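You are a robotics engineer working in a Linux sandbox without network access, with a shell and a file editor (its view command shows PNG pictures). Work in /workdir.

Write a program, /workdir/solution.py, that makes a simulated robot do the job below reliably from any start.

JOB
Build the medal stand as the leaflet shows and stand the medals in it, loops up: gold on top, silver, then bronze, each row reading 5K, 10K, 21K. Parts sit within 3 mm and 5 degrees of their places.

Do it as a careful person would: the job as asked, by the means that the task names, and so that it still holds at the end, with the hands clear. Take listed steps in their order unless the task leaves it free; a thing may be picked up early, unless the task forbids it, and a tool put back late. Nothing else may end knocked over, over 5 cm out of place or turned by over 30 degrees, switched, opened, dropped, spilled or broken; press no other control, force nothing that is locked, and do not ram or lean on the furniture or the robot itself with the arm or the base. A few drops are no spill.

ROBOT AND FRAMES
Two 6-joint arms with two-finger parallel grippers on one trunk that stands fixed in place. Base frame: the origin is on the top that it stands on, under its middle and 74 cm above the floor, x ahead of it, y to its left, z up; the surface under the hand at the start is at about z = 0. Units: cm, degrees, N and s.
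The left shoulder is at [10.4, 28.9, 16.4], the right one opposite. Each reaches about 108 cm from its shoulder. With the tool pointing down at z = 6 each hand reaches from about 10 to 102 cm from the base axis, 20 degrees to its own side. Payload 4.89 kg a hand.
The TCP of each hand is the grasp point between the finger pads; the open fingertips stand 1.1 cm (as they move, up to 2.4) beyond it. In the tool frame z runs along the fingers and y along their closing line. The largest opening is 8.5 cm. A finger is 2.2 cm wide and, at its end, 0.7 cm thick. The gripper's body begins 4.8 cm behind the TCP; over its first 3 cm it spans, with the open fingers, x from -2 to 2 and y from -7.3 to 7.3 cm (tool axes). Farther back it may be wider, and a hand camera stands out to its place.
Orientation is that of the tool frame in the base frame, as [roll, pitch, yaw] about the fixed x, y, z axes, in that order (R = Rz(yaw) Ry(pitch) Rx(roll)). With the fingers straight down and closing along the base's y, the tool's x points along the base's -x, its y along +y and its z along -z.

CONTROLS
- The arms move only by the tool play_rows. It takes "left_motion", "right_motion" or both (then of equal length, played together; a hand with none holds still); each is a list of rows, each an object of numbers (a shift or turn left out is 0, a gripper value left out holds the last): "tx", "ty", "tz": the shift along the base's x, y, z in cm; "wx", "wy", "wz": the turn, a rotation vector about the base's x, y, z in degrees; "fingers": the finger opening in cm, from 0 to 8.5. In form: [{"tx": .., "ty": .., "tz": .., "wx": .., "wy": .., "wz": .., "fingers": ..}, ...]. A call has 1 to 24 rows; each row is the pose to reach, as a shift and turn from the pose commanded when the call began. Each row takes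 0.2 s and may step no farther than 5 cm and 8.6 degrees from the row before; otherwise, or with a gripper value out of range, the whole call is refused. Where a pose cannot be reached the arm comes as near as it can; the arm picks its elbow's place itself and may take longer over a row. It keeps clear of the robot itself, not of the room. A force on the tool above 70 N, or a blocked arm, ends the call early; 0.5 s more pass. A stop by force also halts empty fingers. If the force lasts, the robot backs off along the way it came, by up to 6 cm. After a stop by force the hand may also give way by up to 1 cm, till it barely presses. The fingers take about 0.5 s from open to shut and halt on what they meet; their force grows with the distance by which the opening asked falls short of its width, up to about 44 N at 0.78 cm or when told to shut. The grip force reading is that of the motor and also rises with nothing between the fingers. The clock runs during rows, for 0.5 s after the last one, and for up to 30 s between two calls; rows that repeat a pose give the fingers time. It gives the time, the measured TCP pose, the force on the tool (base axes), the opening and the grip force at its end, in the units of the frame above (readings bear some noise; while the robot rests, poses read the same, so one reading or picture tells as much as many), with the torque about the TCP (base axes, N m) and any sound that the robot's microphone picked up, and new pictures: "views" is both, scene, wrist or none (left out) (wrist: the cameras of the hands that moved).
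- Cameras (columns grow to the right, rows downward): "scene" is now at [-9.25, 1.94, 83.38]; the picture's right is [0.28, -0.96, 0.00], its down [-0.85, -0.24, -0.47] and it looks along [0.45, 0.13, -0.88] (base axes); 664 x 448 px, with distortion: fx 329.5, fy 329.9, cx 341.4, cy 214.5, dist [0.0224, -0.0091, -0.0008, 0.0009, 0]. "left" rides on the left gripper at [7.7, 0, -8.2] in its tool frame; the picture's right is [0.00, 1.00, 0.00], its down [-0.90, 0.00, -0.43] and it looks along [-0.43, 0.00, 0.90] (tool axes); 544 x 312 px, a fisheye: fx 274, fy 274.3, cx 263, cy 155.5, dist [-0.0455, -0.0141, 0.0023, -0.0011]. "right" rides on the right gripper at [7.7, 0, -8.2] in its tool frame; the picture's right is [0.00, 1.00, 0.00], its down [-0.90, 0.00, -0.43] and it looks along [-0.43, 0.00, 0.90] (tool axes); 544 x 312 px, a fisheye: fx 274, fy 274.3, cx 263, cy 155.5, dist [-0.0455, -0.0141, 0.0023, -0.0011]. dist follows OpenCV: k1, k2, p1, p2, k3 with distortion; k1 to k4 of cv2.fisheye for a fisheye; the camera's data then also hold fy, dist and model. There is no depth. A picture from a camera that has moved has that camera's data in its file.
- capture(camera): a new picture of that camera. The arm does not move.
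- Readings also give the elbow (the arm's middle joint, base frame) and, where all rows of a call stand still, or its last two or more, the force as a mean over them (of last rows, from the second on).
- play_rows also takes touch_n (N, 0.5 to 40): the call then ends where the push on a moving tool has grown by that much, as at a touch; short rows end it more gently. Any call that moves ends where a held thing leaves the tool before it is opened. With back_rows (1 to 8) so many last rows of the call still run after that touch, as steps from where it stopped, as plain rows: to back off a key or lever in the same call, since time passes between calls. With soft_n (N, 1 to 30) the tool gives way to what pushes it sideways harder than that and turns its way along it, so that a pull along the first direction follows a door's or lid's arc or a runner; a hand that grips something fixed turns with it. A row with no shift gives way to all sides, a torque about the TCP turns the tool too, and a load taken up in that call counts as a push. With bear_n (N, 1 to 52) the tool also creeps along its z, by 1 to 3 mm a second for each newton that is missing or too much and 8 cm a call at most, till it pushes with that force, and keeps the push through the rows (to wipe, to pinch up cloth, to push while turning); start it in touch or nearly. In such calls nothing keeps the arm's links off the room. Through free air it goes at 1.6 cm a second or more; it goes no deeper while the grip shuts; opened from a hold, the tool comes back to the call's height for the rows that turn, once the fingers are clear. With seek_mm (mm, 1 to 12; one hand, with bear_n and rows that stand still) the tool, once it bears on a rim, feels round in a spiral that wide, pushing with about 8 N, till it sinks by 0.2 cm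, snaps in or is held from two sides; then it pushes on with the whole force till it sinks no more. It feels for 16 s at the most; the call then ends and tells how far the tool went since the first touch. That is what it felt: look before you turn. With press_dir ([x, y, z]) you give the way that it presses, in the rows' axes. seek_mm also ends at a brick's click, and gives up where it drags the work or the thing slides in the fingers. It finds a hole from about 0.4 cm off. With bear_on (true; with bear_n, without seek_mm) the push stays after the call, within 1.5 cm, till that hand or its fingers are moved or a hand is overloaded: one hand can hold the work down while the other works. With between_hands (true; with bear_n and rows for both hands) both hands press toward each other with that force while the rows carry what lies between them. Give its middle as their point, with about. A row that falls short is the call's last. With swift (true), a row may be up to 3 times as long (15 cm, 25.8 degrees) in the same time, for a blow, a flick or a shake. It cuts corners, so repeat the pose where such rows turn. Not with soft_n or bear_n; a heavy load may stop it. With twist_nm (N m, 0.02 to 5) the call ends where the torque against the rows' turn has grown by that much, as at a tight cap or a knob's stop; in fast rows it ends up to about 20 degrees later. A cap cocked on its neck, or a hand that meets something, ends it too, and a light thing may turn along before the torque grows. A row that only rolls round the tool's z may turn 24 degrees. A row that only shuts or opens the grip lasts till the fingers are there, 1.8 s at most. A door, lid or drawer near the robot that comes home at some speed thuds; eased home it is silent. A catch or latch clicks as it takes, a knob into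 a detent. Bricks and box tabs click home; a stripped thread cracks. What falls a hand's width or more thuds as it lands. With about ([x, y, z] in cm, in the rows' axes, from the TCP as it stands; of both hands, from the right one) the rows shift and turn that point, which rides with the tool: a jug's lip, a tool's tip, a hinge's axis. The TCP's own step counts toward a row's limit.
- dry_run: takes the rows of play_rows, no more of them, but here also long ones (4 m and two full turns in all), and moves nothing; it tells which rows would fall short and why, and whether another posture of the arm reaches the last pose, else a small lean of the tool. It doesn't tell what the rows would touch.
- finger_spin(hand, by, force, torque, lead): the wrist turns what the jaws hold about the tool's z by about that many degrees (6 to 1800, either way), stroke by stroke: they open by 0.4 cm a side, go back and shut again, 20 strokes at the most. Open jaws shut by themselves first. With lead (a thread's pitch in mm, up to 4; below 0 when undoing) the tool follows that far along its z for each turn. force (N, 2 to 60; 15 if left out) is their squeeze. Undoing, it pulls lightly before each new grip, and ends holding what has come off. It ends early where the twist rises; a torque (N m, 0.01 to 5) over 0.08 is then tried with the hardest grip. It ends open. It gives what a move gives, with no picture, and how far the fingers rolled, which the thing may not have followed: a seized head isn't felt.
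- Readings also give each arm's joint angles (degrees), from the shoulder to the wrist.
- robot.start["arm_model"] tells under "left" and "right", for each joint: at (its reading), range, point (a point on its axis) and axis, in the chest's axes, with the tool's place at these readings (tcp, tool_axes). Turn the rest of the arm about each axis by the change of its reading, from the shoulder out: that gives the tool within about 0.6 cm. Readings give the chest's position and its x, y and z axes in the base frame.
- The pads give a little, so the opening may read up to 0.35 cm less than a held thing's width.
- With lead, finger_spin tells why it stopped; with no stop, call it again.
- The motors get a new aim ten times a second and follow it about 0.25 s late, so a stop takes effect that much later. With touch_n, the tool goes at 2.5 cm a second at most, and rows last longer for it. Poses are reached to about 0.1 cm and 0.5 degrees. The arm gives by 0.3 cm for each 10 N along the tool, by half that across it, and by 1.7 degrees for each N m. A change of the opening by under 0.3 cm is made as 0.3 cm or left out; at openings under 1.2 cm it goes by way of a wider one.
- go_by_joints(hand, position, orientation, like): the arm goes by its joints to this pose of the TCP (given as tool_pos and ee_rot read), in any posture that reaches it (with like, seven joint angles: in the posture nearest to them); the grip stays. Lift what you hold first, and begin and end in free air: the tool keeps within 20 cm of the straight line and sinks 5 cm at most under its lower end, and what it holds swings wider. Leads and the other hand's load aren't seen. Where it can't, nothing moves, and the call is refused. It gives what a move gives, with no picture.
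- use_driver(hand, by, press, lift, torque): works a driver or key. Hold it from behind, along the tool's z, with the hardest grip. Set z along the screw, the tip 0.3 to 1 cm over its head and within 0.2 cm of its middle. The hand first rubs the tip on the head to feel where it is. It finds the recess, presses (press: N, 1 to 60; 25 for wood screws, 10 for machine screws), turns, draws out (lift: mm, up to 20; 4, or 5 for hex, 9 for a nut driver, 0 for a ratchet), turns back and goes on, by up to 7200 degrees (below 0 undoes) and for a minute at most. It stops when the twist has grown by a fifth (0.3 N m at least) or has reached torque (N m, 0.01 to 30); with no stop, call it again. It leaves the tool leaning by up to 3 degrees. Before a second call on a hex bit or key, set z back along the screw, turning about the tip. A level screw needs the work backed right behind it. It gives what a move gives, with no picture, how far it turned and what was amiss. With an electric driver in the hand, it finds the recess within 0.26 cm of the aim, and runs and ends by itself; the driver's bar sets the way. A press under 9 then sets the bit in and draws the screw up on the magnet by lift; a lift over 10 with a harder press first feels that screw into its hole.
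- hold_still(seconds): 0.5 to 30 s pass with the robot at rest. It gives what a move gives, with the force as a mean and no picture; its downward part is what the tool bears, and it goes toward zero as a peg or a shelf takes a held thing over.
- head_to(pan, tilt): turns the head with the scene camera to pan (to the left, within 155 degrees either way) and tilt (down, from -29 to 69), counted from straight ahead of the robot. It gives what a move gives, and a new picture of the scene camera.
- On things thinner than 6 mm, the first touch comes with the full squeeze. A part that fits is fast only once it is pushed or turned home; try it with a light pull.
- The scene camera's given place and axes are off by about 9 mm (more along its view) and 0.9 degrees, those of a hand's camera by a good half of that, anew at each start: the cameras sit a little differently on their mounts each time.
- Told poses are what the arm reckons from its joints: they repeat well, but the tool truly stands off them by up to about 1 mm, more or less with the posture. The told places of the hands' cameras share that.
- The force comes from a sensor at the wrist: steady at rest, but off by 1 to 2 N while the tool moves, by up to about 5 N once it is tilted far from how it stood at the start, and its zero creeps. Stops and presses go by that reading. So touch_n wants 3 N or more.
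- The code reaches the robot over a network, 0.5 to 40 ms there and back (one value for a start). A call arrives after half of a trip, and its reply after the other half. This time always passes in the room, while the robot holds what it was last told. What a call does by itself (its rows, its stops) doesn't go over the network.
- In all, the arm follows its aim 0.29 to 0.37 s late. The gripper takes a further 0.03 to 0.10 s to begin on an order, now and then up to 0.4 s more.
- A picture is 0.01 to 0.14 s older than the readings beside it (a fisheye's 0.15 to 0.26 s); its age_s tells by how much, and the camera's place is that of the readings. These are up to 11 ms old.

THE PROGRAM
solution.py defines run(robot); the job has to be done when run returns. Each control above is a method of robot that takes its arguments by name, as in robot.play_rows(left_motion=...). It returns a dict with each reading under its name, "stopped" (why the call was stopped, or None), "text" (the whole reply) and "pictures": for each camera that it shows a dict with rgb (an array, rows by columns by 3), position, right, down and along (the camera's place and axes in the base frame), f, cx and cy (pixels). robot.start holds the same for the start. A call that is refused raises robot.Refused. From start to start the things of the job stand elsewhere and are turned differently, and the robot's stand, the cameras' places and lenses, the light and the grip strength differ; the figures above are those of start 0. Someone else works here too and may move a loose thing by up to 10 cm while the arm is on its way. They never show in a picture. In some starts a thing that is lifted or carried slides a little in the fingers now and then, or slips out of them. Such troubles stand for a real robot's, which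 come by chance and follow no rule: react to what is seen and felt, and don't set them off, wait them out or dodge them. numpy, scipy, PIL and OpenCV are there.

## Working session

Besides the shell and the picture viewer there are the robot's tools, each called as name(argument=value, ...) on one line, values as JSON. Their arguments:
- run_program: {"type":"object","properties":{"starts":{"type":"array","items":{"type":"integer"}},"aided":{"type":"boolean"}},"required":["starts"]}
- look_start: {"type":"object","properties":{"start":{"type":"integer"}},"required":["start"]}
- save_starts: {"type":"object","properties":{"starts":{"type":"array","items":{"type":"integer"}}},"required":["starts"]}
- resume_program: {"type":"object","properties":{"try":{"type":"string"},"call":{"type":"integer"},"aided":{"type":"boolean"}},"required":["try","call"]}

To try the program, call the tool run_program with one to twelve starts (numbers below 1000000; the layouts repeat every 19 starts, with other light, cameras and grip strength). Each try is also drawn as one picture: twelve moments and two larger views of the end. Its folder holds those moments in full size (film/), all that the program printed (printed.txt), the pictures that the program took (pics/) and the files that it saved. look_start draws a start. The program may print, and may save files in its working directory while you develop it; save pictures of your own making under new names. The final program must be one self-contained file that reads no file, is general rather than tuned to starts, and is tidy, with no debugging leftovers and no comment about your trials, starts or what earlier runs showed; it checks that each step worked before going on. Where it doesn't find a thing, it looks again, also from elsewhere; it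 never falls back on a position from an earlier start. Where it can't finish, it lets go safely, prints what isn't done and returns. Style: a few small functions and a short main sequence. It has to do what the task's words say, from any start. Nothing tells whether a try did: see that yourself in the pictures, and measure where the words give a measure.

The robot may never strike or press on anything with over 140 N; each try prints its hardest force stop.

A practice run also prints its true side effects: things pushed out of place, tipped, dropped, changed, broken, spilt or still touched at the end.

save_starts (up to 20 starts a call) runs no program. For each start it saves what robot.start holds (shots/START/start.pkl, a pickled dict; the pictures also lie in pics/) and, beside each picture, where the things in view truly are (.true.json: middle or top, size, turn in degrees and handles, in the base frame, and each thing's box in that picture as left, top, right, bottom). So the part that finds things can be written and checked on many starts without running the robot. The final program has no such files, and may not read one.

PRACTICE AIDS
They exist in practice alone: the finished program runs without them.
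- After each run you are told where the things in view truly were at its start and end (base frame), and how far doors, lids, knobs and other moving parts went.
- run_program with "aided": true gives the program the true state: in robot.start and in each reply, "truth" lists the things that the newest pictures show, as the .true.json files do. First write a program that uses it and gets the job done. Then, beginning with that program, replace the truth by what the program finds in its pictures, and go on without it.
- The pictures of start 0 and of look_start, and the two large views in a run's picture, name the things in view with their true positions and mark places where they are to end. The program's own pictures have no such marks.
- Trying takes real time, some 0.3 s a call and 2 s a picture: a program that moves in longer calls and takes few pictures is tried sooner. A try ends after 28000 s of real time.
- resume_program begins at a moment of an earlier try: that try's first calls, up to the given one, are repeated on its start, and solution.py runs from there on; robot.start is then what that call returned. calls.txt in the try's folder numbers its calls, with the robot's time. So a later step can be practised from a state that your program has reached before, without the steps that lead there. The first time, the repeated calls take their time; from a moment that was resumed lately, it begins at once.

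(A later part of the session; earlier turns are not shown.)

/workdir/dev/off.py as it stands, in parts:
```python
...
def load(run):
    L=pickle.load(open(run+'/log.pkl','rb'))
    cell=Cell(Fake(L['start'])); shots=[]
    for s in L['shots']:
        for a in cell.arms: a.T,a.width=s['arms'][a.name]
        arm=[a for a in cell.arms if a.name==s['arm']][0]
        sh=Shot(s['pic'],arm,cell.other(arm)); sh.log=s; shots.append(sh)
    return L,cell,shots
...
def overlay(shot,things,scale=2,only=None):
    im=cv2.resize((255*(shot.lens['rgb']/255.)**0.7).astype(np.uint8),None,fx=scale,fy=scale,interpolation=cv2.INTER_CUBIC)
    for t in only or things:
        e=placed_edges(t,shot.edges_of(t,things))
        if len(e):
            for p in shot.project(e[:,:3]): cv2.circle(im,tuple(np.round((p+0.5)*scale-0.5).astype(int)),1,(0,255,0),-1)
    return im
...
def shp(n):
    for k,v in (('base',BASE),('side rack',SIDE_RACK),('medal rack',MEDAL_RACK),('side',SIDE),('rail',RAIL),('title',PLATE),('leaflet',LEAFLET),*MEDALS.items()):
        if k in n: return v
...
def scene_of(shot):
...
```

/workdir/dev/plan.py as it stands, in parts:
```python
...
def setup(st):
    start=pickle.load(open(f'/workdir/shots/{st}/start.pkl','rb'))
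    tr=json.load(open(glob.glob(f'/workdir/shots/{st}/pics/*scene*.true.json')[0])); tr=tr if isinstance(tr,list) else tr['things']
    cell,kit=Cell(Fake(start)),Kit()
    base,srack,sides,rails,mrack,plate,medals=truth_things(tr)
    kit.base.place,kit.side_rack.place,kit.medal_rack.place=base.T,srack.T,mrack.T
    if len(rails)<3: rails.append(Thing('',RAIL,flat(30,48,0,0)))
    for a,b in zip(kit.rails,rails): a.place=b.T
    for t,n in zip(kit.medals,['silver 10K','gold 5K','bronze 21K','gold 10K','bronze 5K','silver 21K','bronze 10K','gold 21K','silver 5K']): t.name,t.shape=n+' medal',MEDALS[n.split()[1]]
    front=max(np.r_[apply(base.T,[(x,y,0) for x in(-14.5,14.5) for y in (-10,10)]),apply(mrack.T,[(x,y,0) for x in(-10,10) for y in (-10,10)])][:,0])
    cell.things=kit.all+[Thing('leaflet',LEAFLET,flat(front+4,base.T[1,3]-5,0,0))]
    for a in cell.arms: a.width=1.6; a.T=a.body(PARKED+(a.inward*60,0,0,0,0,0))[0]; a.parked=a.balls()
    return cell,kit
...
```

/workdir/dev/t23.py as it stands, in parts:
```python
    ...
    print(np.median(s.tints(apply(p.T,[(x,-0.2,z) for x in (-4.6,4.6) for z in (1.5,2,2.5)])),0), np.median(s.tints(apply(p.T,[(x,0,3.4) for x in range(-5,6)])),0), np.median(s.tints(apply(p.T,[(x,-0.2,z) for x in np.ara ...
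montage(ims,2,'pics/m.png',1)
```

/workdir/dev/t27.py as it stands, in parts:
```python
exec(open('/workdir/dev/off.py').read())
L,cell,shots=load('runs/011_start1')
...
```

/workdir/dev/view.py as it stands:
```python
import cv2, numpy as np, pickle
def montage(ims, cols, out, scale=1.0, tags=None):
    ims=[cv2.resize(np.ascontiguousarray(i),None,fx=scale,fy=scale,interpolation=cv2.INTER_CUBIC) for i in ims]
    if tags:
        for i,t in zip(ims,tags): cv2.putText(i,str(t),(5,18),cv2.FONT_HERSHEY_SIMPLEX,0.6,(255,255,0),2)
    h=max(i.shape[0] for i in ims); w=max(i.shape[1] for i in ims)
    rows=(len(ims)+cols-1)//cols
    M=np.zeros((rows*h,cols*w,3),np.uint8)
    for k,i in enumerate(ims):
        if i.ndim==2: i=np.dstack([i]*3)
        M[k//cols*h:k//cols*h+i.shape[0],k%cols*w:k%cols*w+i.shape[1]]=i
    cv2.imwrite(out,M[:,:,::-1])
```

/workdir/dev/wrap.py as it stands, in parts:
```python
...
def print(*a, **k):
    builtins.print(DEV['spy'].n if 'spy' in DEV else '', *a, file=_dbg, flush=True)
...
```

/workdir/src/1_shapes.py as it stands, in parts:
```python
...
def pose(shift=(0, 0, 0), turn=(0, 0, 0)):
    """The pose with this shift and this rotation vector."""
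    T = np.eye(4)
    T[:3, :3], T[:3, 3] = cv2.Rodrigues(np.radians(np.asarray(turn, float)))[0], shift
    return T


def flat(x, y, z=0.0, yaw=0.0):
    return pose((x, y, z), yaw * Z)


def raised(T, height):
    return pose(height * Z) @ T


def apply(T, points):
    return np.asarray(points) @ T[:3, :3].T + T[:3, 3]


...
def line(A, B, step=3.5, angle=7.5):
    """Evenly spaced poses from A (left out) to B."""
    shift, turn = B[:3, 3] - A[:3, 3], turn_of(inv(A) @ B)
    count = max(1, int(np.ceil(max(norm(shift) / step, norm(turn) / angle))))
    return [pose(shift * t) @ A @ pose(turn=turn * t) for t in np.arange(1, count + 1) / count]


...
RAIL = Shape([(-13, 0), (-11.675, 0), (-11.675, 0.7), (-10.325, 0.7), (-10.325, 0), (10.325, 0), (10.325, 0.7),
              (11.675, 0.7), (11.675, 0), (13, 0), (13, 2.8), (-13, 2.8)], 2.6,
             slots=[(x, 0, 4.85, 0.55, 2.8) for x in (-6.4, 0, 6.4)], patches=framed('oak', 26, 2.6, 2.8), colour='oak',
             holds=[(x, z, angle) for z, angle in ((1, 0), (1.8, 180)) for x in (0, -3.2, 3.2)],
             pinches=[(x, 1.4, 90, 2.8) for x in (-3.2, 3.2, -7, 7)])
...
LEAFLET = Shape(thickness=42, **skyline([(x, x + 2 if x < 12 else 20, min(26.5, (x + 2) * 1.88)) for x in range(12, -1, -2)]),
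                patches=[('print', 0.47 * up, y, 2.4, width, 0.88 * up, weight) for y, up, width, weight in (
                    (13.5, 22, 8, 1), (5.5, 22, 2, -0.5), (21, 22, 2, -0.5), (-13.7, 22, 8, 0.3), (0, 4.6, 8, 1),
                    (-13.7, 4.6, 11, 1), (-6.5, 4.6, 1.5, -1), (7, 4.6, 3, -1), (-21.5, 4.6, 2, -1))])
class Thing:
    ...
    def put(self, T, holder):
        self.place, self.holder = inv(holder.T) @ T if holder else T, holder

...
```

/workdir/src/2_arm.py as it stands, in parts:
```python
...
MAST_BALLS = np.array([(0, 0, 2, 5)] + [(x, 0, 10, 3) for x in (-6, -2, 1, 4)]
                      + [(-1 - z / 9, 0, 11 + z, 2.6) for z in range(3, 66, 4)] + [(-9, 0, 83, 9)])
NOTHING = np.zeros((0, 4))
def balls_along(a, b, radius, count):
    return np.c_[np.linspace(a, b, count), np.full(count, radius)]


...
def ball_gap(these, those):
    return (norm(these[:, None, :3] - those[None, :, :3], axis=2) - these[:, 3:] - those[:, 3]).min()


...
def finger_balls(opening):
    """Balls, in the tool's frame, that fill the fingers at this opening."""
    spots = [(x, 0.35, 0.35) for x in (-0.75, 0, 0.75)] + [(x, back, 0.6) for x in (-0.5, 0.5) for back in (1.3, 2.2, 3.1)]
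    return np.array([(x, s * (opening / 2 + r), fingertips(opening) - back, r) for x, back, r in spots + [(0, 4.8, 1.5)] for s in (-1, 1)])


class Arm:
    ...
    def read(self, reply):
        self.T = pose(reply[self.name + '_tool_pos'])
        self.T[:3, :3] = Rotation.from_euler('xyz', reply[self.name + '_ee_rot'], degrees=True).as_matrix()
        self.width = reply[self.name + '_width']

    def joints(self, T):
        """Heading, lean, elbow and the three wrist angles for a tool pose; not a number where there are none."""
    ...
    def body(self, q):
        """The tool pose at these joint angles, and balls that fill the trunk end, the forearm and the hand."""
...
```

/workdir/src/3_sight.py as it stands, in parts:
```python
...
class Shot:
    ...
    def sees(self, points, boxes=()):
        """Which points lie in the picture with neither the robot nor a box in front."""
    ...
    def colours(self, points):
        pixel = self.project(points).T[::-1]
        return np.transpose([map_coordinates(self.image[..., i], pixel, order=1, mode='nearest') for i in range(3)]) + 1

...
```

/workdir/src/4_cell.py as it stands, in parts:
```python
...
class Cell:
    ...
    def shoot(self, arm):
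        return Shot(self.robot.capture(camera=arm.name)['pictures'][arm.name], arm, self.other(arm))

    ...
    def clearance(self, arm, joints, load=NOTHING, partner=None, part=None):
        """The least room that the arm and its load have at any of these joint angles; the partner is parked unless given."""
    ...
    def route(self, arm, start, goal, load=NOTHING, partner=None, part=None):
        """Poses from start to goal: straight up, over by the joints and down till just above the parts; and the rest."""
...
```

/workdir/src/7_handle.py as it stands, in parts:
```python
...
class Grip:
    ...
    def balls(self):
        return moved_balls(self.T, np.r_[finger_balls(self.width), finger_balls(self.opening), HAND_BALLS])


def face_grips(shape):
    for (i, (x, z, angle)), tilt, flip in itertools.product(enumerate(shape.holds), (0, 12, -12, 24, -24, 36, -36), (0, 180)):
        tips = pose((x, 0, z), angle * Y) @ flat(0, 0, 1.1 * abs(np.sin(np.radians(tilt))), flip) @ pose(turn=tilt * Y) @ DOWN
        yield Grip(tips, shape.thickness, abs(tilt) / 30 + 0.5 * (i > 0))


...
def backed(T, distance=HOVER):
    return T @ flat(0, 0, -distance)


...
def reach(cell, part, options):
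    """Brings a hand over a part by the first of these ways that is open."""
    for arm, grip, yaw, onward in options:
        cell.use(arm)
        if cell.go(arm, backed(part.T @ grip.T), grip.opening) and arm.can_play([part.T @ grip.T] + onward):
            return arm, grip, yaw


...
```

View /workdir/runs/011_start15/film.png

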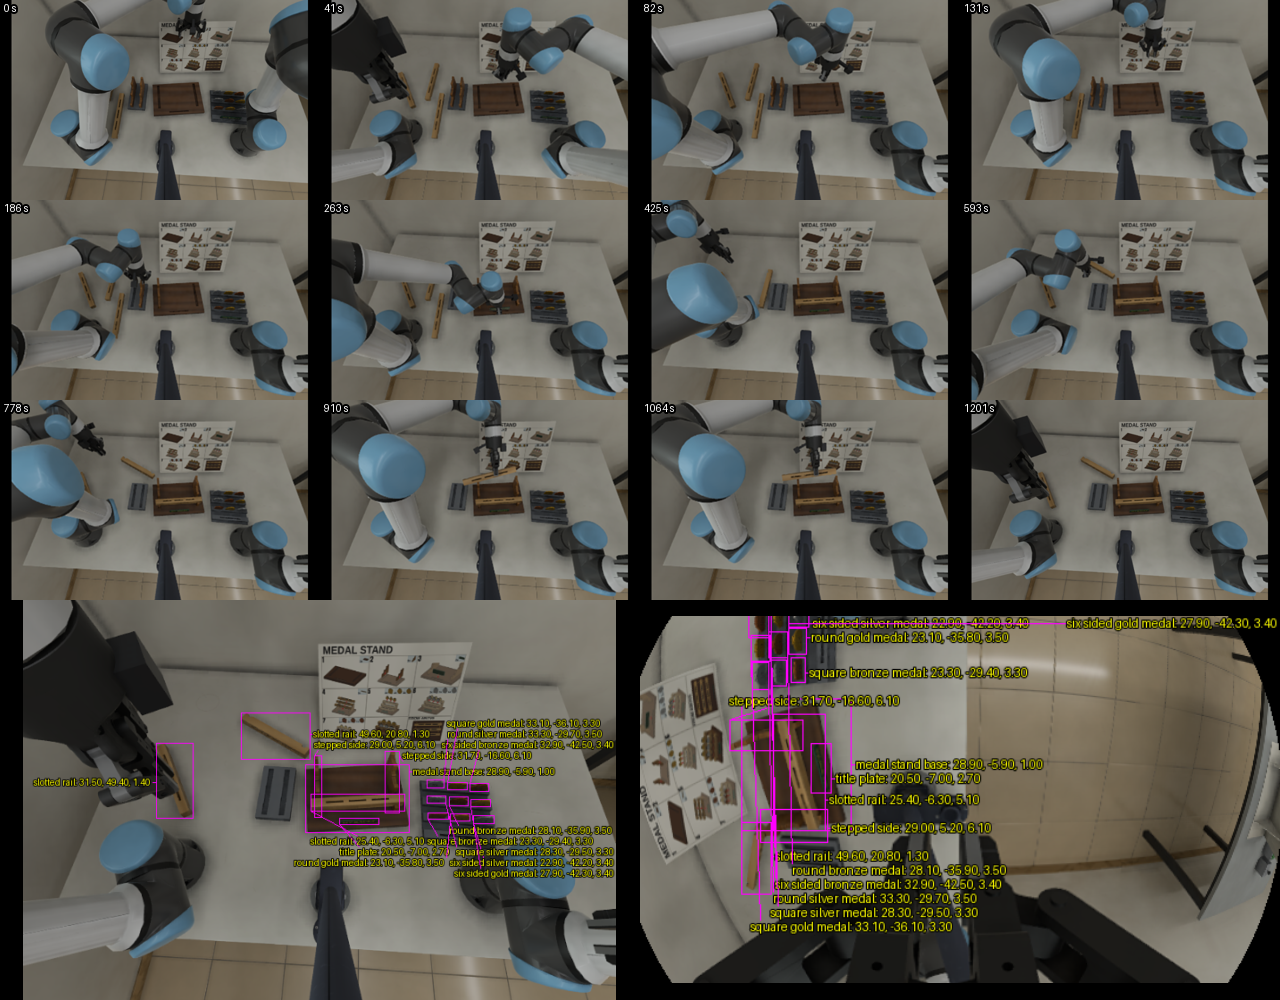

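```bash
cd /workdir && export OMP_NUM_THREADS=1; cat > dev/t28.py <<'EOF'
exec(open('/workdir/dev/off.py').read())
L,cell,shots=load('runs/011_start15')
arm=cell.arms[0]
T=pose((67.06,22.46,26.83)); T[:3,:3]=Rotation.from_euler('xyz',[159.9,0,-75.6],degrees=True).as_matrix()
q=arm.joints(T); _,near,fore,hand=arm.body(q); print(q)
b=np.r_[fore,hand]; i=np.argsort(-(b[:,0]+b[:,3]))[:4]; print(b[i])
print([t for n,name,kw,t in L['events'] if n==600][0][-600:])
# orthophoto of the table from survey shots
for run in ('011_start15','011_start0','011_start1','011_start5'):
    L,cell,shots=load('runs/'+run)
    g=np.stack(np.meshgrid(np.arange(-25,100,0.5),np.arange(-110,120,0.5),indexing='ij'),-1); P=np.c_[g.reshape(-1,2),np.zeros(g[...,0].size)]
    acc=np.zeros((len(P),3)); w=np.zeros(len(P))
    for s in shots[:14]:
        s.arm.mount=shots[15].log['mount'] if shots[15].arm is s.arm else np.eye(4)
        k=s.sees(P)/norm(P-s.T[:3,3],axis=1)**6; acc+=k[:,None]*s.colours(P); w+=k
    im=(acc/np.maximum(w,1e-30)[:,None]).reshape(*g.shape[:2],3)[::-1,::-1].clip(0,255).astype(np.uint8).copy()
    for x in range(-20,100,10): cv2.line(im,(0,int((99.5-x)*2)),(12 if x!=70 else 460,int((99.5-x)*2)),(255,0,0),1); cv2.putText(im,str(x),(14,int((99.5-x)*2)+4),0,0.35,(255,0,0))
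    for y in range(-100,120,20): cv2.line(im,(int((119.5-y)*2),238),(int((119.5-y)*2),250),(255,0,0),1); cv2.putText(im,str(y),(int((119.5-y)*2)-8,235),0,0.35,(255,0,0))
    globals().setdefault('ims',[]).append(cv2.resize(im,None,fx=1.4,fy=1.4))
cv2.imwrite('pics/m.png',np.vstack([np.hstack(ims[:2]),np.hstack(ims[2:])])[...,::-1])
EOF
python3 dev/t28.py
```

```text
[ -3.344  30.194  60.24  -19.215  -6.012 106.726]
[[76.38  24.853 53.125  4.2  ]
 [75.115 24.528 49.556  4.2  ]
 [73.052 23.998 43.734  4.   ]
 [74.375 24.338 30.881  0.9  ]]
-0.17, 0.0, 0.03]
right_width: 1.15
right_grip_force: 0.0
right_joint angles: [89.8, -26.1, 0.0, 73.0, 47.0, 90.0, -0.1]
right_elbow: [5.28, -60.68, 54.59]
left joints allow a turn about the tool's z of: [280.0, -60.0]
the left wrist leant on something, up to 56 N
chest position: [0.01, -0.0, 16.41]
chest axes: [[1.0, 0.0002, 0.0002], [-0.0002, 1.0, 0.0001], [-0.0002, -0.0001, 1.0]]
head pan, tilt: [3.2, 63.5]
hardest press of base, trunk or arm so far: 52 N
stops so far: 1
stopped in row 8 (left hand): the arm was blocked (hand on something outside); the commanded pose is now the measured one
```

View /workdir/pics/m.png

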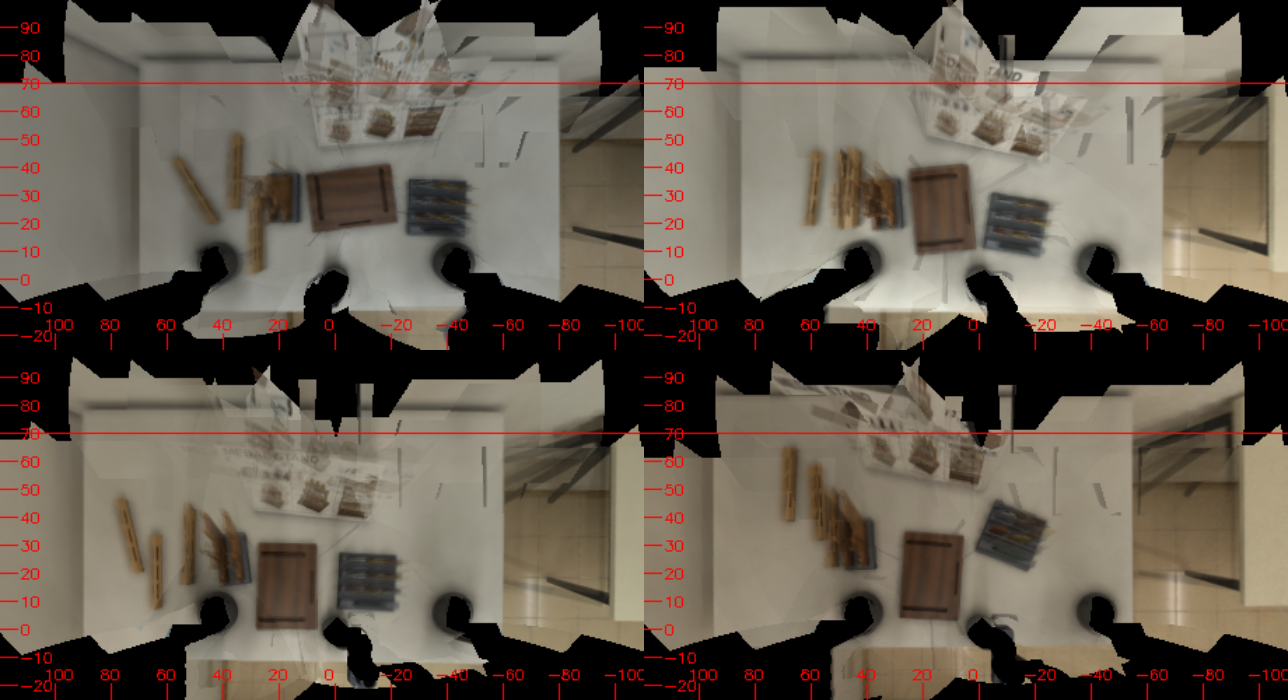

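```bash
cd /workdir && export OMP_NUM_THREADS=1; ls runs/012_start1/film runs/012_start1; python3 -c "
import cv2,numpy as np,glob
f=sorted(glob.glob('runs/012_start1/film/*'))[-1]
a=cv2.imread(f); b=cv2.imread('runs/012_start1/film.png')
cv2.imwrite('pics/m.png',np.hstack([cv2.resize(a[130:330,170:430],None,fx=2.5,fy=2.5,interpolation=cv2.INTER_CUBIC),cv2.resize(b[600:1000,640:1280],(800,500))]))"; cat runs/012_start1/calls.txt | tail -8 | cut -c1-200
```

```text
runs/012_start1:
calls.txt
film
film.png
pics
printed.txt
solution.py

runs/012_start1/film:
00_0s.png
01_27s.png
02_53s.png
03_71s.png
04_96s.png
05_132s.png
06_175s.png
07_221s.png
08_288s.png
09_344s.png
10_429s.png
11_525s.png
253 518.3 s play_rows
254 519.3 s play_rows
255 520.3 s play_rows
256 521.3 s play_rows
257 522.4 s play_rows
258 523.4 s play_rows
259 524.4 s play_rows
260 525.1 s play_rows
```

View /workdir/pics/m.png

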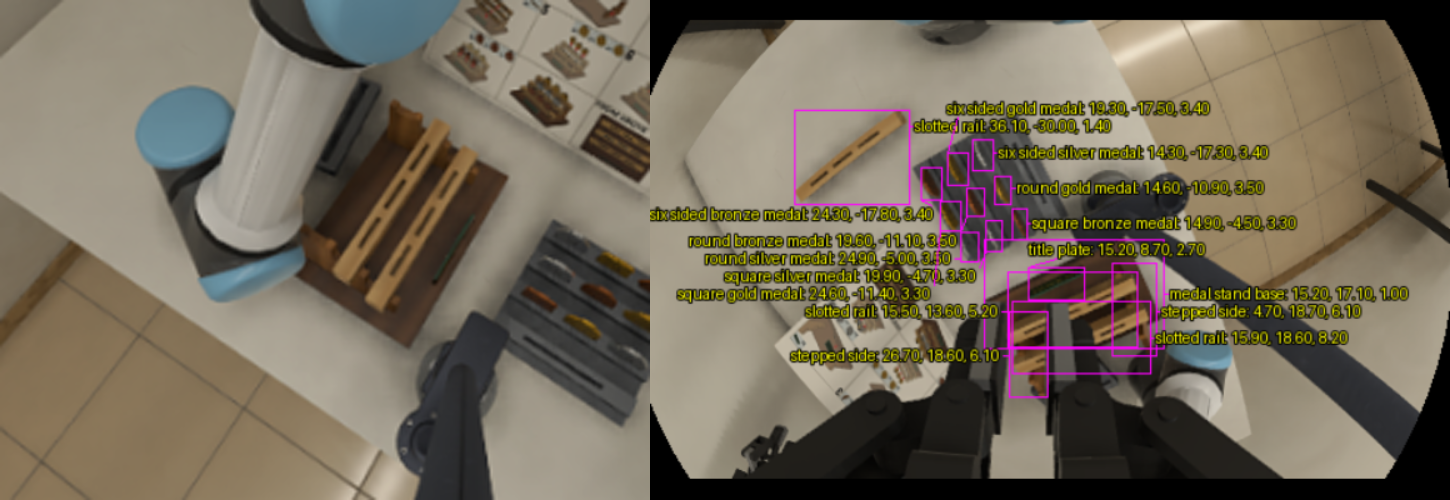

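```bash
cd /workdir && export OMP_NUM_THREADS=1; cat > dev/t29.py <<'EOF'
exec(open('/workdir/dev/off.py').read())
import re
for run in sorted(glob.glob('runs/009_*')+glob.glob('runs/010_*')+glob.glob('runs/011_*')):
    L=pickle.load(open(run+'/log.pkl','rb'))
    S=[s for s in L['shots'] if len(s['things'])>15]
    if not S: continue
    best={}
    for name,sg,fy in (('left',-1,42),('right',1,-42)):
        last=None
        for n,nm,kw,text in L['events']:
            m=re.search(name+r'_joint angles: \[([^,]+), ([^,]+)',text)
            if not m: continue
            h,lean=sg*float(m[1]),float(m[2])
            if last is not None and abs(h-last)>0.5:
                before=[s for s in S if s['n']<=n]; after=[s for s in S if s['n']>=n]
                a,b=(before or after)[-1 if before else 0],(after or before)[0 if after else -1]
                pts=[]
                for (tn,T,hd),(tn2,T2,hd2) in zip(a['things'],b['things']):
                    if np.abs(T-T2).max()<0.5 and hd not in('left','right') and shp(tn) not in (None,LEAFLET) and T[2,3]>-1 and T[2,3]<15:
                        c=shp(tn).corners; P=np.vstack([np.linspace(p,q,6) for p,q in zip(c,np.roll(c,1,0))])
                        pts+=[apply(T,P+s*Y*shp(tn).thickness/2) for s in(-1,1)]
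                P=np.vstack(pts)-(6,fy,16.4)
                for hh in np.linspace(last,h,2+int(abs(h-last)/2)):
                    sw=flat(0,0,0,hh); al=P@(sg*sw[:3,1]); lat=P@sw[:3,0]
                    d=np.sqrt((al-np.clip(al,3.8,15.8))**2+lat**2+P[:,2]**2); i=d.argmin()
                    if 'leant' not in text and d[i]<best.get(name,(9.5,))[0]: best[name]=(round(d[i],1),n,round(hh),lean,'al',round(al[i],1),'lat',round(lat[i],1),'z',round(P[i,2],1))
            last=h
    if best: print(run[5:],{k:tuple(float(x) if not isinstance(x,str) else x for x in v) for k,v in best.items()})
EOF
python3 dev/t29.py
```

```text
009_start0 {'left': (8.1, 127.0, 20.0, -23.6, 'al', 22.0, 'lat', -0.9, 'z', -5.1)}
010_start0 {'left': (7.9, 188.0, 17.0, -20.4, 'al', 21.8, 'lat', -0.2, 'z', -5.2)}
010_start1 {'left': (7.2, 107.0, 80.0, -28.1, 'al', 20.6, 'lat', 1.0, 'z', -5.3)}
010_start14 {'left': (8.2, 158.0, 32.0, -26.4, 'al', 22.2, 'lat', -0.1, 'z', -5.2)}
011_start0 {'left': (7.9, 263.0, 16.0, -28.0, 'al', 21.7, 'lat', 0.5, 'z', -5.2)}
011_start1 {'left': (7.2, 93.0, 79.0, -32.5, 'al', 20.6, 'lat', 1.2, 'z', -5.2)}
```

```bash
cd /workdir && export OMP_NUM_THREADS=1; sed -n 237,246p runs/011_start15/calls.txt | tr '\n' ';'; cat > dev/t30.py <<'EOF'
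exec(open('/workdir/dev/off.py').read())
L,cell,shots=load('runs/011_start15')
sh=[s for s in shots if s.log['n']==241][0]
things=scene_of(sh); giver,taker=cell.arms
for a in cell.arms: a.T,a.width=sh.log['arms'][a.name]
cell.things=things; part=[t for t in things if getattr(t,'held',0)][0]; part.put(part.T,giver)
print(part.T.round(2), giver.T.round(2), taker.joints(taker.T))
second=next(face_grips(RAIL))
for second in list(face_grips(RAIL))[:30:14]:
    goal=backed(part.T@second.T); print(goal.round(2), taker.joints(goal))
    print('clear', cell.clearance(taker,[taker.joints(goal)],finger_balls(1.2),giver.balls()), cell.clearance(taker,[taker.joints(raised(goal,10))],finger_balls(1.2),giver.balls()))
    print(cell.route(taker,taker.T,goal,NOTHING,giver.balls()) is not None)
cv2.imwrite('pics/m.png',overlay(sh,things,2,[part])[...,::-1])
EOF
python3 dev/t30.py
```

```text
237 454.1 s play_rows;238 454.8 s dry_run;239 459.4 s play_rows;240 461.6 s play_rows;241 461.6 s capture;242 461.8 s dry_run;243 466.4 s play_rows;244 471.0 s play_rows;245 474.2 s play_rows;246 474.2 s capture;[[-0.17 -0.7  -0.7  32.63]
 [ 0.98 -0.12 -0.12  0.11]
 [ 0.   -0.71  0.71 20.58]
 [ 0.    0.    0.    1.  ]] [[-0.17  0.7  -0.7  33.67]
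 [ 0.98  0.12 -0.12 -2.91]
 [ 0.   -0.71 -0.71 23.06]
 [ 0.    0.    0.    1.  ]] [ 89.943 -26.097  73.035   0.1    -0.     -0.043]
[[ 0.17 -0.7   0.7  25.37]
 [-0.98 -0.12  0.12 -1.18]
 [-0.   -0.71 -0.71 27.92]
 [ 0.    0.    0.    1.  ]] [ 65.517 -10.863 128.35   29.665 -35.675  44.182]
clear 3.6530154745548744 5.142926054977606
False
[[ 0.17 -0.7   0.7  25.93]
 [-0.98 -0.12  0.12 -4.34]
 [-0.   -0.71 -0.71 27.92]
 [ 0.    0.    0.    1.  ]] [ 62.321 -15.61  132.255  31.581 -34.046  47.534]
clear 3.1341676646153367 6.026318783684639
False
[[ 0.17 -0.7   0.7  24.82]
 [-0.98 -0.12  0.12  1.97]
 [-0.   -0.71 -0.71 27.93]
 [ 0.    0.    0.    1.  ]] [ 68.218  -6.383 124.243  27.924 -36.976  41.245]
clear 2.6308934650042226 3.8171933885839113
False
```

View /workdir/pics/m.png

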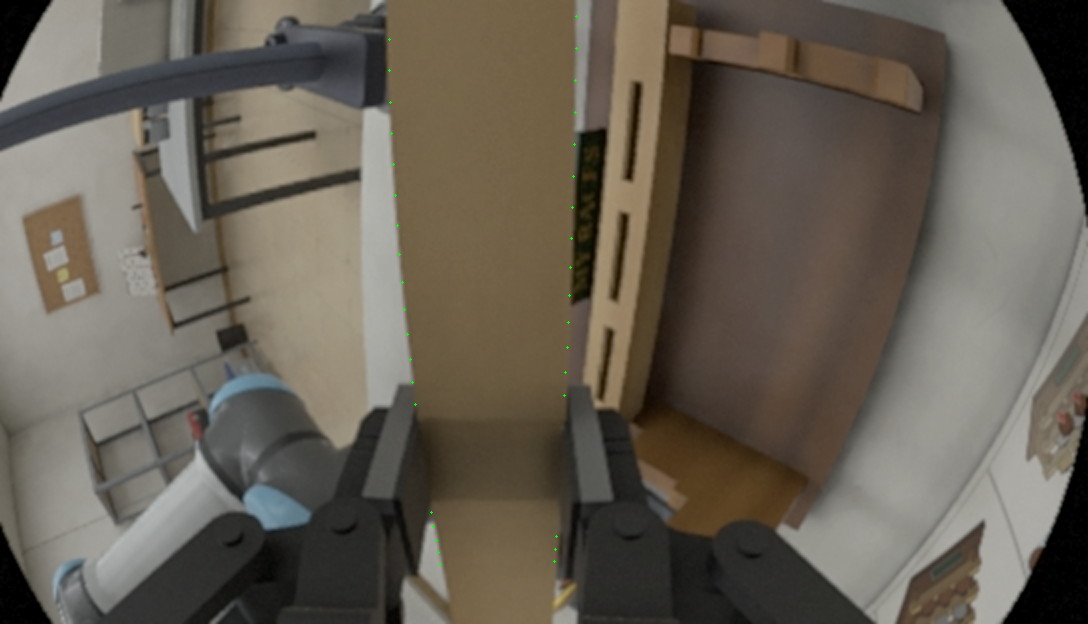

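```bash
cd /workdir && export OMP_NUM_THREADS=1; cat >> dev/t30.py <<'EOF'
second=next(face_grips(RAIL)); goal=backed(part.T@second.T)
arm=taker
for height in (0,36,46,57):
    a,b=arm.joints(arm.T),arm.joints(raised(goal,max(0,height-goal[2,3])))
    print(height,b)
    for q in np.linspace(a,b,7):
        T,near,fore,hand=arm.body(q)
        print('  ',q.round(),'self',round(ball_gap(hand,near),1),'mast',round(ball_gap(np.r_[near[4:],fore,hand],MAST_BALLS),1),'other',round(ball_gap(np.r_[near[4:],fore,hand],giver.balls()),1))
EOF
python3 dev/t30.py | tail -32
```

```text
0 [ 65.517 -10.863 128.35   29.665 -35.675  44.182]
   [ 90. -26.  73.   0.  -0.  -0.] self 24.1 mast 9.0 other 39.7
   [ 86. -24.  82.   5.  -6.   7.] self 24.6 mast 2.3 other 29.8
   [ 82. -21.  91.  10. -12.  15.] self 24.1 mast 0.5 other 21.7
   [ 78. -18. 101.  15. -18.  22.] self 24.0 mast 1.8 other 16.7
   [ 74. -16. 110.  20. -24.  29.] self 22.5 mast 2.3 other 15.5
   [ 70. -13. 119.  25. -30.  37.] self 20.0 mast 3.6 other 12.3
   [ 66. -11. 128.  30. -36.  44.] self 16.6 mast 5.0 other 6.9
36 [ 65.517 -15.462 119.094  29.665 -35.675  44.182]
   [ 90. -26.  73.   0.  -0.  -0.] self 24.1 mast 9.0 other 39.7
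   [ 86. -24.  81.   5.  -6.   7.] self 24.7 mast 3.5 other 31.2
   [ 82. -23.  88.  10. -12.  15.] self 24.2 mast 0.8 other 23.9
   [ 78. -21.  96.  15. -18.  22.] self 24.0 mast 2.2 other 18.6
   [ 74. -19. 104.  20. -24.  29.] self 23.7 mast 3.2 other 16.2
   [ 70. -17. 111.  25. -30.  37.] self 22.2 mast 4.5 other 15.4
   [ 66. -15. 119.  30. -36.  44.] self 20.0 mast 5.8 other 10.4
46 [ 65.517 -16.991 105.416  29.665 -35.675  44.182]
   [ 90. -26.  73.   0.  -0.  -0.] self 24.1 mast 9.0 other 39.7
   [ 86. -25.  78.   5.  -6.   7.] self 24.8 mast 4.5 other 32.5
   [ 82. -23.  84.  10. -12.  15.] self 24.3 mast 1.4 other 26.1
   [ 78. -22.  89.  15. -18.  22.] self 24.1 mast 0.6 other 20.8
   [ 74. -20.  95.  20. -24.  29.] self 24.0 mast 2.3 other 17.3
   [ 70. -19. 100.  25. -30.  37.] self 24.2 mast 5.4 other 15.9
   [ 66. -17. 105.  30. -36.  44.] self 23.5 mast 7.0 other 11.2
57 [ 65.517 -14.558  87.365  29.665 -35.675  44.182]
   [ 90. -26.  73.   0.  -0.  -0.] self 24.1 mast 9.0 other 39.7
   [ 86. -24.  75.   5.  -6.   7.] self 25.0 mast 5.2 other 33.6
   [ 82. -22.  78.  10. -12.  15.] self 24.5 mast 2.3 other 27.9
   [ 78. -20.  80.  15. -18.  22.] self 24.2 mast 0.3 other 23.1
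   [ 74. -18.  83.  20. -24.  29.] self 24.0 mast -0.2 other 19.6
   [ 70. -16.  85.  25. -30.  37.] self 24.0 mast 1.0 other 17.7
   [ 66. -15.  87.  30. -36.  44.] self 24.1 mast 3.6 other 15.1
```

```bash
cd /workdir && export OMP_NUM_THREADS=1; cat > dev/t31.py <<'EOF'
exec(open('/workdir/dev/off.py').read())
import json
ims=[]
for st in range(19):
    start=pickle.load(open(f'/workdir/shots/{st}/start.pkl','rb')); p=start['pictures']['scene']
    tr=json.load(open(glob.glob(f'/workdir/shots/{st}/pics/*scene*.true.json')[0])); tr=tr if isinstance(tr,list) else tr['things']
    b=[t for t in tr if 'base' in t['name']][0]['centre']
    g=np.stack(np.meshgrid(np.arange(100,-25,-0.8),b[1]+np.arange(100,-100,-0.8),indexing='ij'),-1); P=np.c_[g.reshape(-1,2),np.zeros(g[...,0].size)]
    R=np.array([p[k] for k in('right','down','along')]); c=(P-p['position'])@R.T
    px=cv2.projectPoints(c,np.zeros(3),np.zeros(3),np.array([[p['f'],0,p['cx']],[0,p['fy'],p['cy']],[0,0,1.]]),np.array(p['dist']))[0].reshape(*g.shape).astype(np.float32)
    im=cv2.remap(p['rgb'],px,None,cv2.INTER_LINEAR); im=(255*(im/255.)**0.8).astype(np.uint8)
    for y in (75,-75): im[::3,int((100-y)/0.8)]=(255,0,0)
    im[int((100-78)/0.8),::3]=(255,0,0)
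    cv2.putText(im,f'{st} {b[0]:.0f},{b[1]:.0f}',(2,12),0,0.4,(255,255,0)); ims.append(im)
ims.append(ims[0]*0)
cv2.imwrite('pics/m.png',np.vstack([np.hstack(ims[i:i+5]) for i in range(0,20,5)])[...,::-1])
EOF
python3 dev/t31.py
```

```text
(no output)
```

View /workdir/pics/m.png

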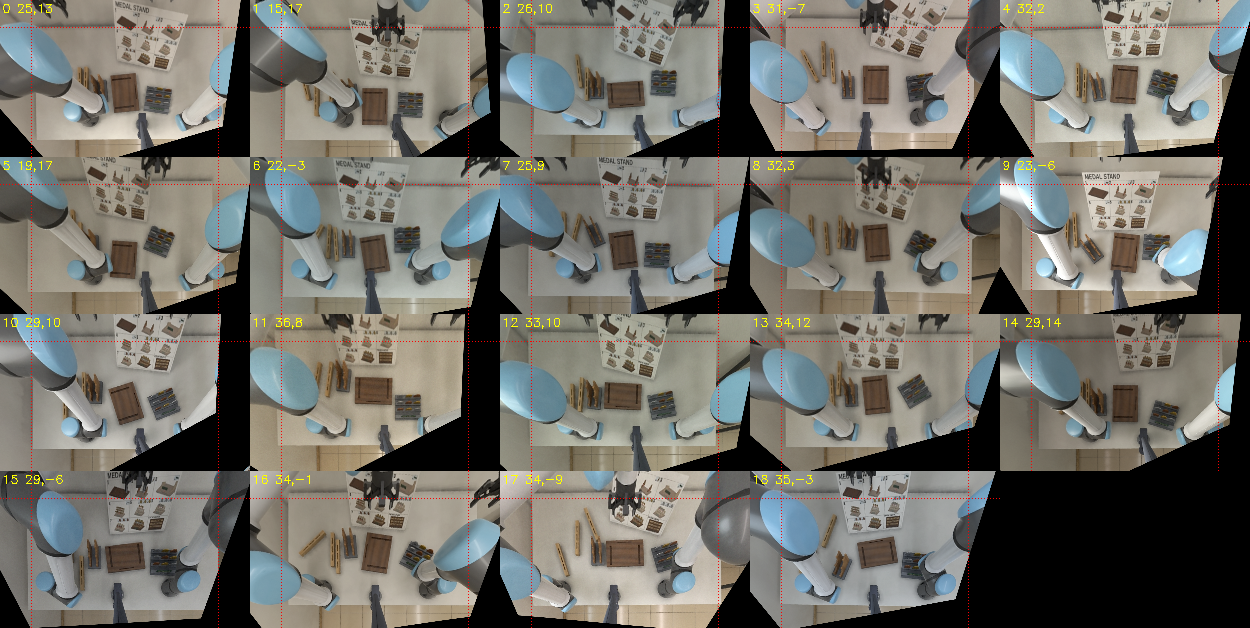

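```bash
cd /workdir && export OMP_NUM_THREADS=1; cat > dev/t32.py <<'EOF'
exec(open('/workdir/dev/off.py').read())
import re
L,cell,shots=load('runs/011_start5')
def gaps(arm,T):
    q=arm.joints(T); _,near,fore,hand=arm.body(q); sw=flat(0,0,0,q[0]); b=arm.foot+13.3*arm.inward*sw[:3,1]-1.5*Z
    g=norm(hand[:,None,:3]-near[None,:,:3],axis=2)-hand[:,3:]-near[:,3]; i,j=np.unravel_index(g.argmin(),g.shape)
    return round(g.min(),2),int(i),int(j),round(ball_gap(hand,balls_along(b-sw[:3,0],b+sw[:3,0],7.4,2)),2),q.round()
def TT(p,r):
    T=pose(p); T[:3,:3]=Rotation.from_euler('xyz',r,degrees=True).as_matrix(); return T
print('limit',gaps(cell.arms[0],TT((8.13,21.92,11.44),[-179.9,-2.1,-93.8])))
out=[]
for run in sorted(glob.glob('runs/009_*')+glob.glob('runs/010_*')+glob.glob('runs/011_*')):
    E=pickle.load(open(run+'/log.pkl','rb'))['events']; best=None
    for n,nm,kw,text in E:
        for arm in cell.arms:
            if arm.name+'_motion' in kw:
                g=gaps(arm,TT(*(eval(re.search(arm.name+k+r': (\[.*?\])',text)[1]) for k in('_tool_pos','_ee_rot'))))
                if 'out of reach' in text: print('  SHORT',run,n,g,re.search('out of reach.*',text)[0][45:140]) if n not in (103,104) and n<150 else 0
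                elif best is None or g[0]<best[0]: best=g+(n,)
    if best[0]<4: print(run,best)
EOF
python3 dev/t32.py | cut -c1-220
```

```text
limit (np.float64(2.99), 10, 8, np.float64(1.67), array([-40., -55., 153.,   1.,  -2., 126.]))
runs/009_start2 (np.float64(3.55), 0, 11, np.float64(4.45), array([ 67., -12., 153.,  -0.,  -0., -55.]), 146)
runs/009_start4 (np.float64(3.55), 0, 11, np.float64(5.23), array([-14., -23., 153.,   0.,  -0., -95.]), 201)
runs/009_start8 (np.float64(3.13), 0, 11, np.float64(4.1), array([ 30., -14., 154.,  -0.,  -0., -24.]), 140)
runs/010_start1 (np.float64(2.44), 0, 11, np.float64(3.51), array([ 79., -16., 155.,  -0.,   0., 101.]), 111)
runs/010_start12 (np.float64(2.2), 0, 11, np.float64(3.33), array([ 32., -16., 155.,  -0.,  -0., 144.]), 184)
runs/010_start13 (np.float64(3.19), 0, 11, np.float64(4.16), array([ 69., -13., 154.,  -0.,  -0., -62.]), 206)
runs/010_start14 (np.float64(3.03), 0, 11, np.float64(4.03), array([ 42., -14., 154.,  -0.,  -0., 136.]), 162)
  SHORT runs/010_start15 124 (np.float64(24.29), 0, 20, np.float64(52.63), array([-71.,  45.,  63.,   0.,  -0., -21.])) n: row 2 (row 2: the arm would meet the other arm; short by 0.7 cm and 0.0 degrees)
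  SHORT runs/010_start15 125 (np.float64(24.3), 0, 20, np.float64(52.58), array([-71.,  45.,  63.,   0.,  -0., -21.])) n: row 1 (row 1: the arm would meet the other arm; short by 0.4 cm and 0.0 degrees)
runs/010_start16 (np.float64(2.88), 0, 11, np.float64(3.87), array([  1., -14., 154.,   0.,  -0.,  -0.]), 162)
runs/010_start17 (np.float64(2.66), 0, 11, np.float64(3.65), array([-47., -28., 155.,   0.,  -0., -27.]), 387)
runs/011_start0 (np.float64(3.47), 17, 7, np.float64(1.5), array([ 17., -36., 153.,  -0.,  -0., -13.]), 78)
runs/011_start1 (np.float64(2.35), 0, 11, np.float64(3.43), array([ 79., -16., 155.,   0.,   0., 102.]), 99)
runs/011_start15 (np.float64(3.23), 17, 8, np.float64(0.7), array([ -2., -16., 151., -24.,  -2.,   3.]), 185)
  SHORT runs/011_start5 102 (np.float64(3.0), 10, 8, np.float64(1.69), array([-40., -55., 153.,   1.,  -2., 126.])) n: row 3 (row 3: the arm would meet the robot's body; short by 0.5 cm and 2.0 degrees)
  SHORT runs/011_start5 116 (np.float64(2.79), 10, 8, np.float64(1.49), array([-39., -56., 153.,   1.,  -2., 125.])) n: row 3 (row 3: the arm would meet the robot's body; short by 0.5 cm and 2.0 degrees)
  SHORT runs/011_start5 117 (np.float64(2.79), 10, 8, np.float64(1.49), array([-39., -56., 153.,   1.,  -2., 125.])) n: row 3 (row 3: the arm would meet the robot's body; short by 0.3 cm and 0.0 degrees)
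  SHORT runs/011_start5 118 (np.float64(2.79), 10, 8, np.float64(1.49), array([-39., -56., 153.,   1.,  -2., 125.])) n: row 1 (row 1: the arm would meet the robot's body; short by 2.5 cm and 2.0 degrees)
runs/011_start5 (np.float64(3.91), 10, 8, np.float64(2.54), array([-42., -52., 151.,  -0.,  -0., 128.]), 236)
```

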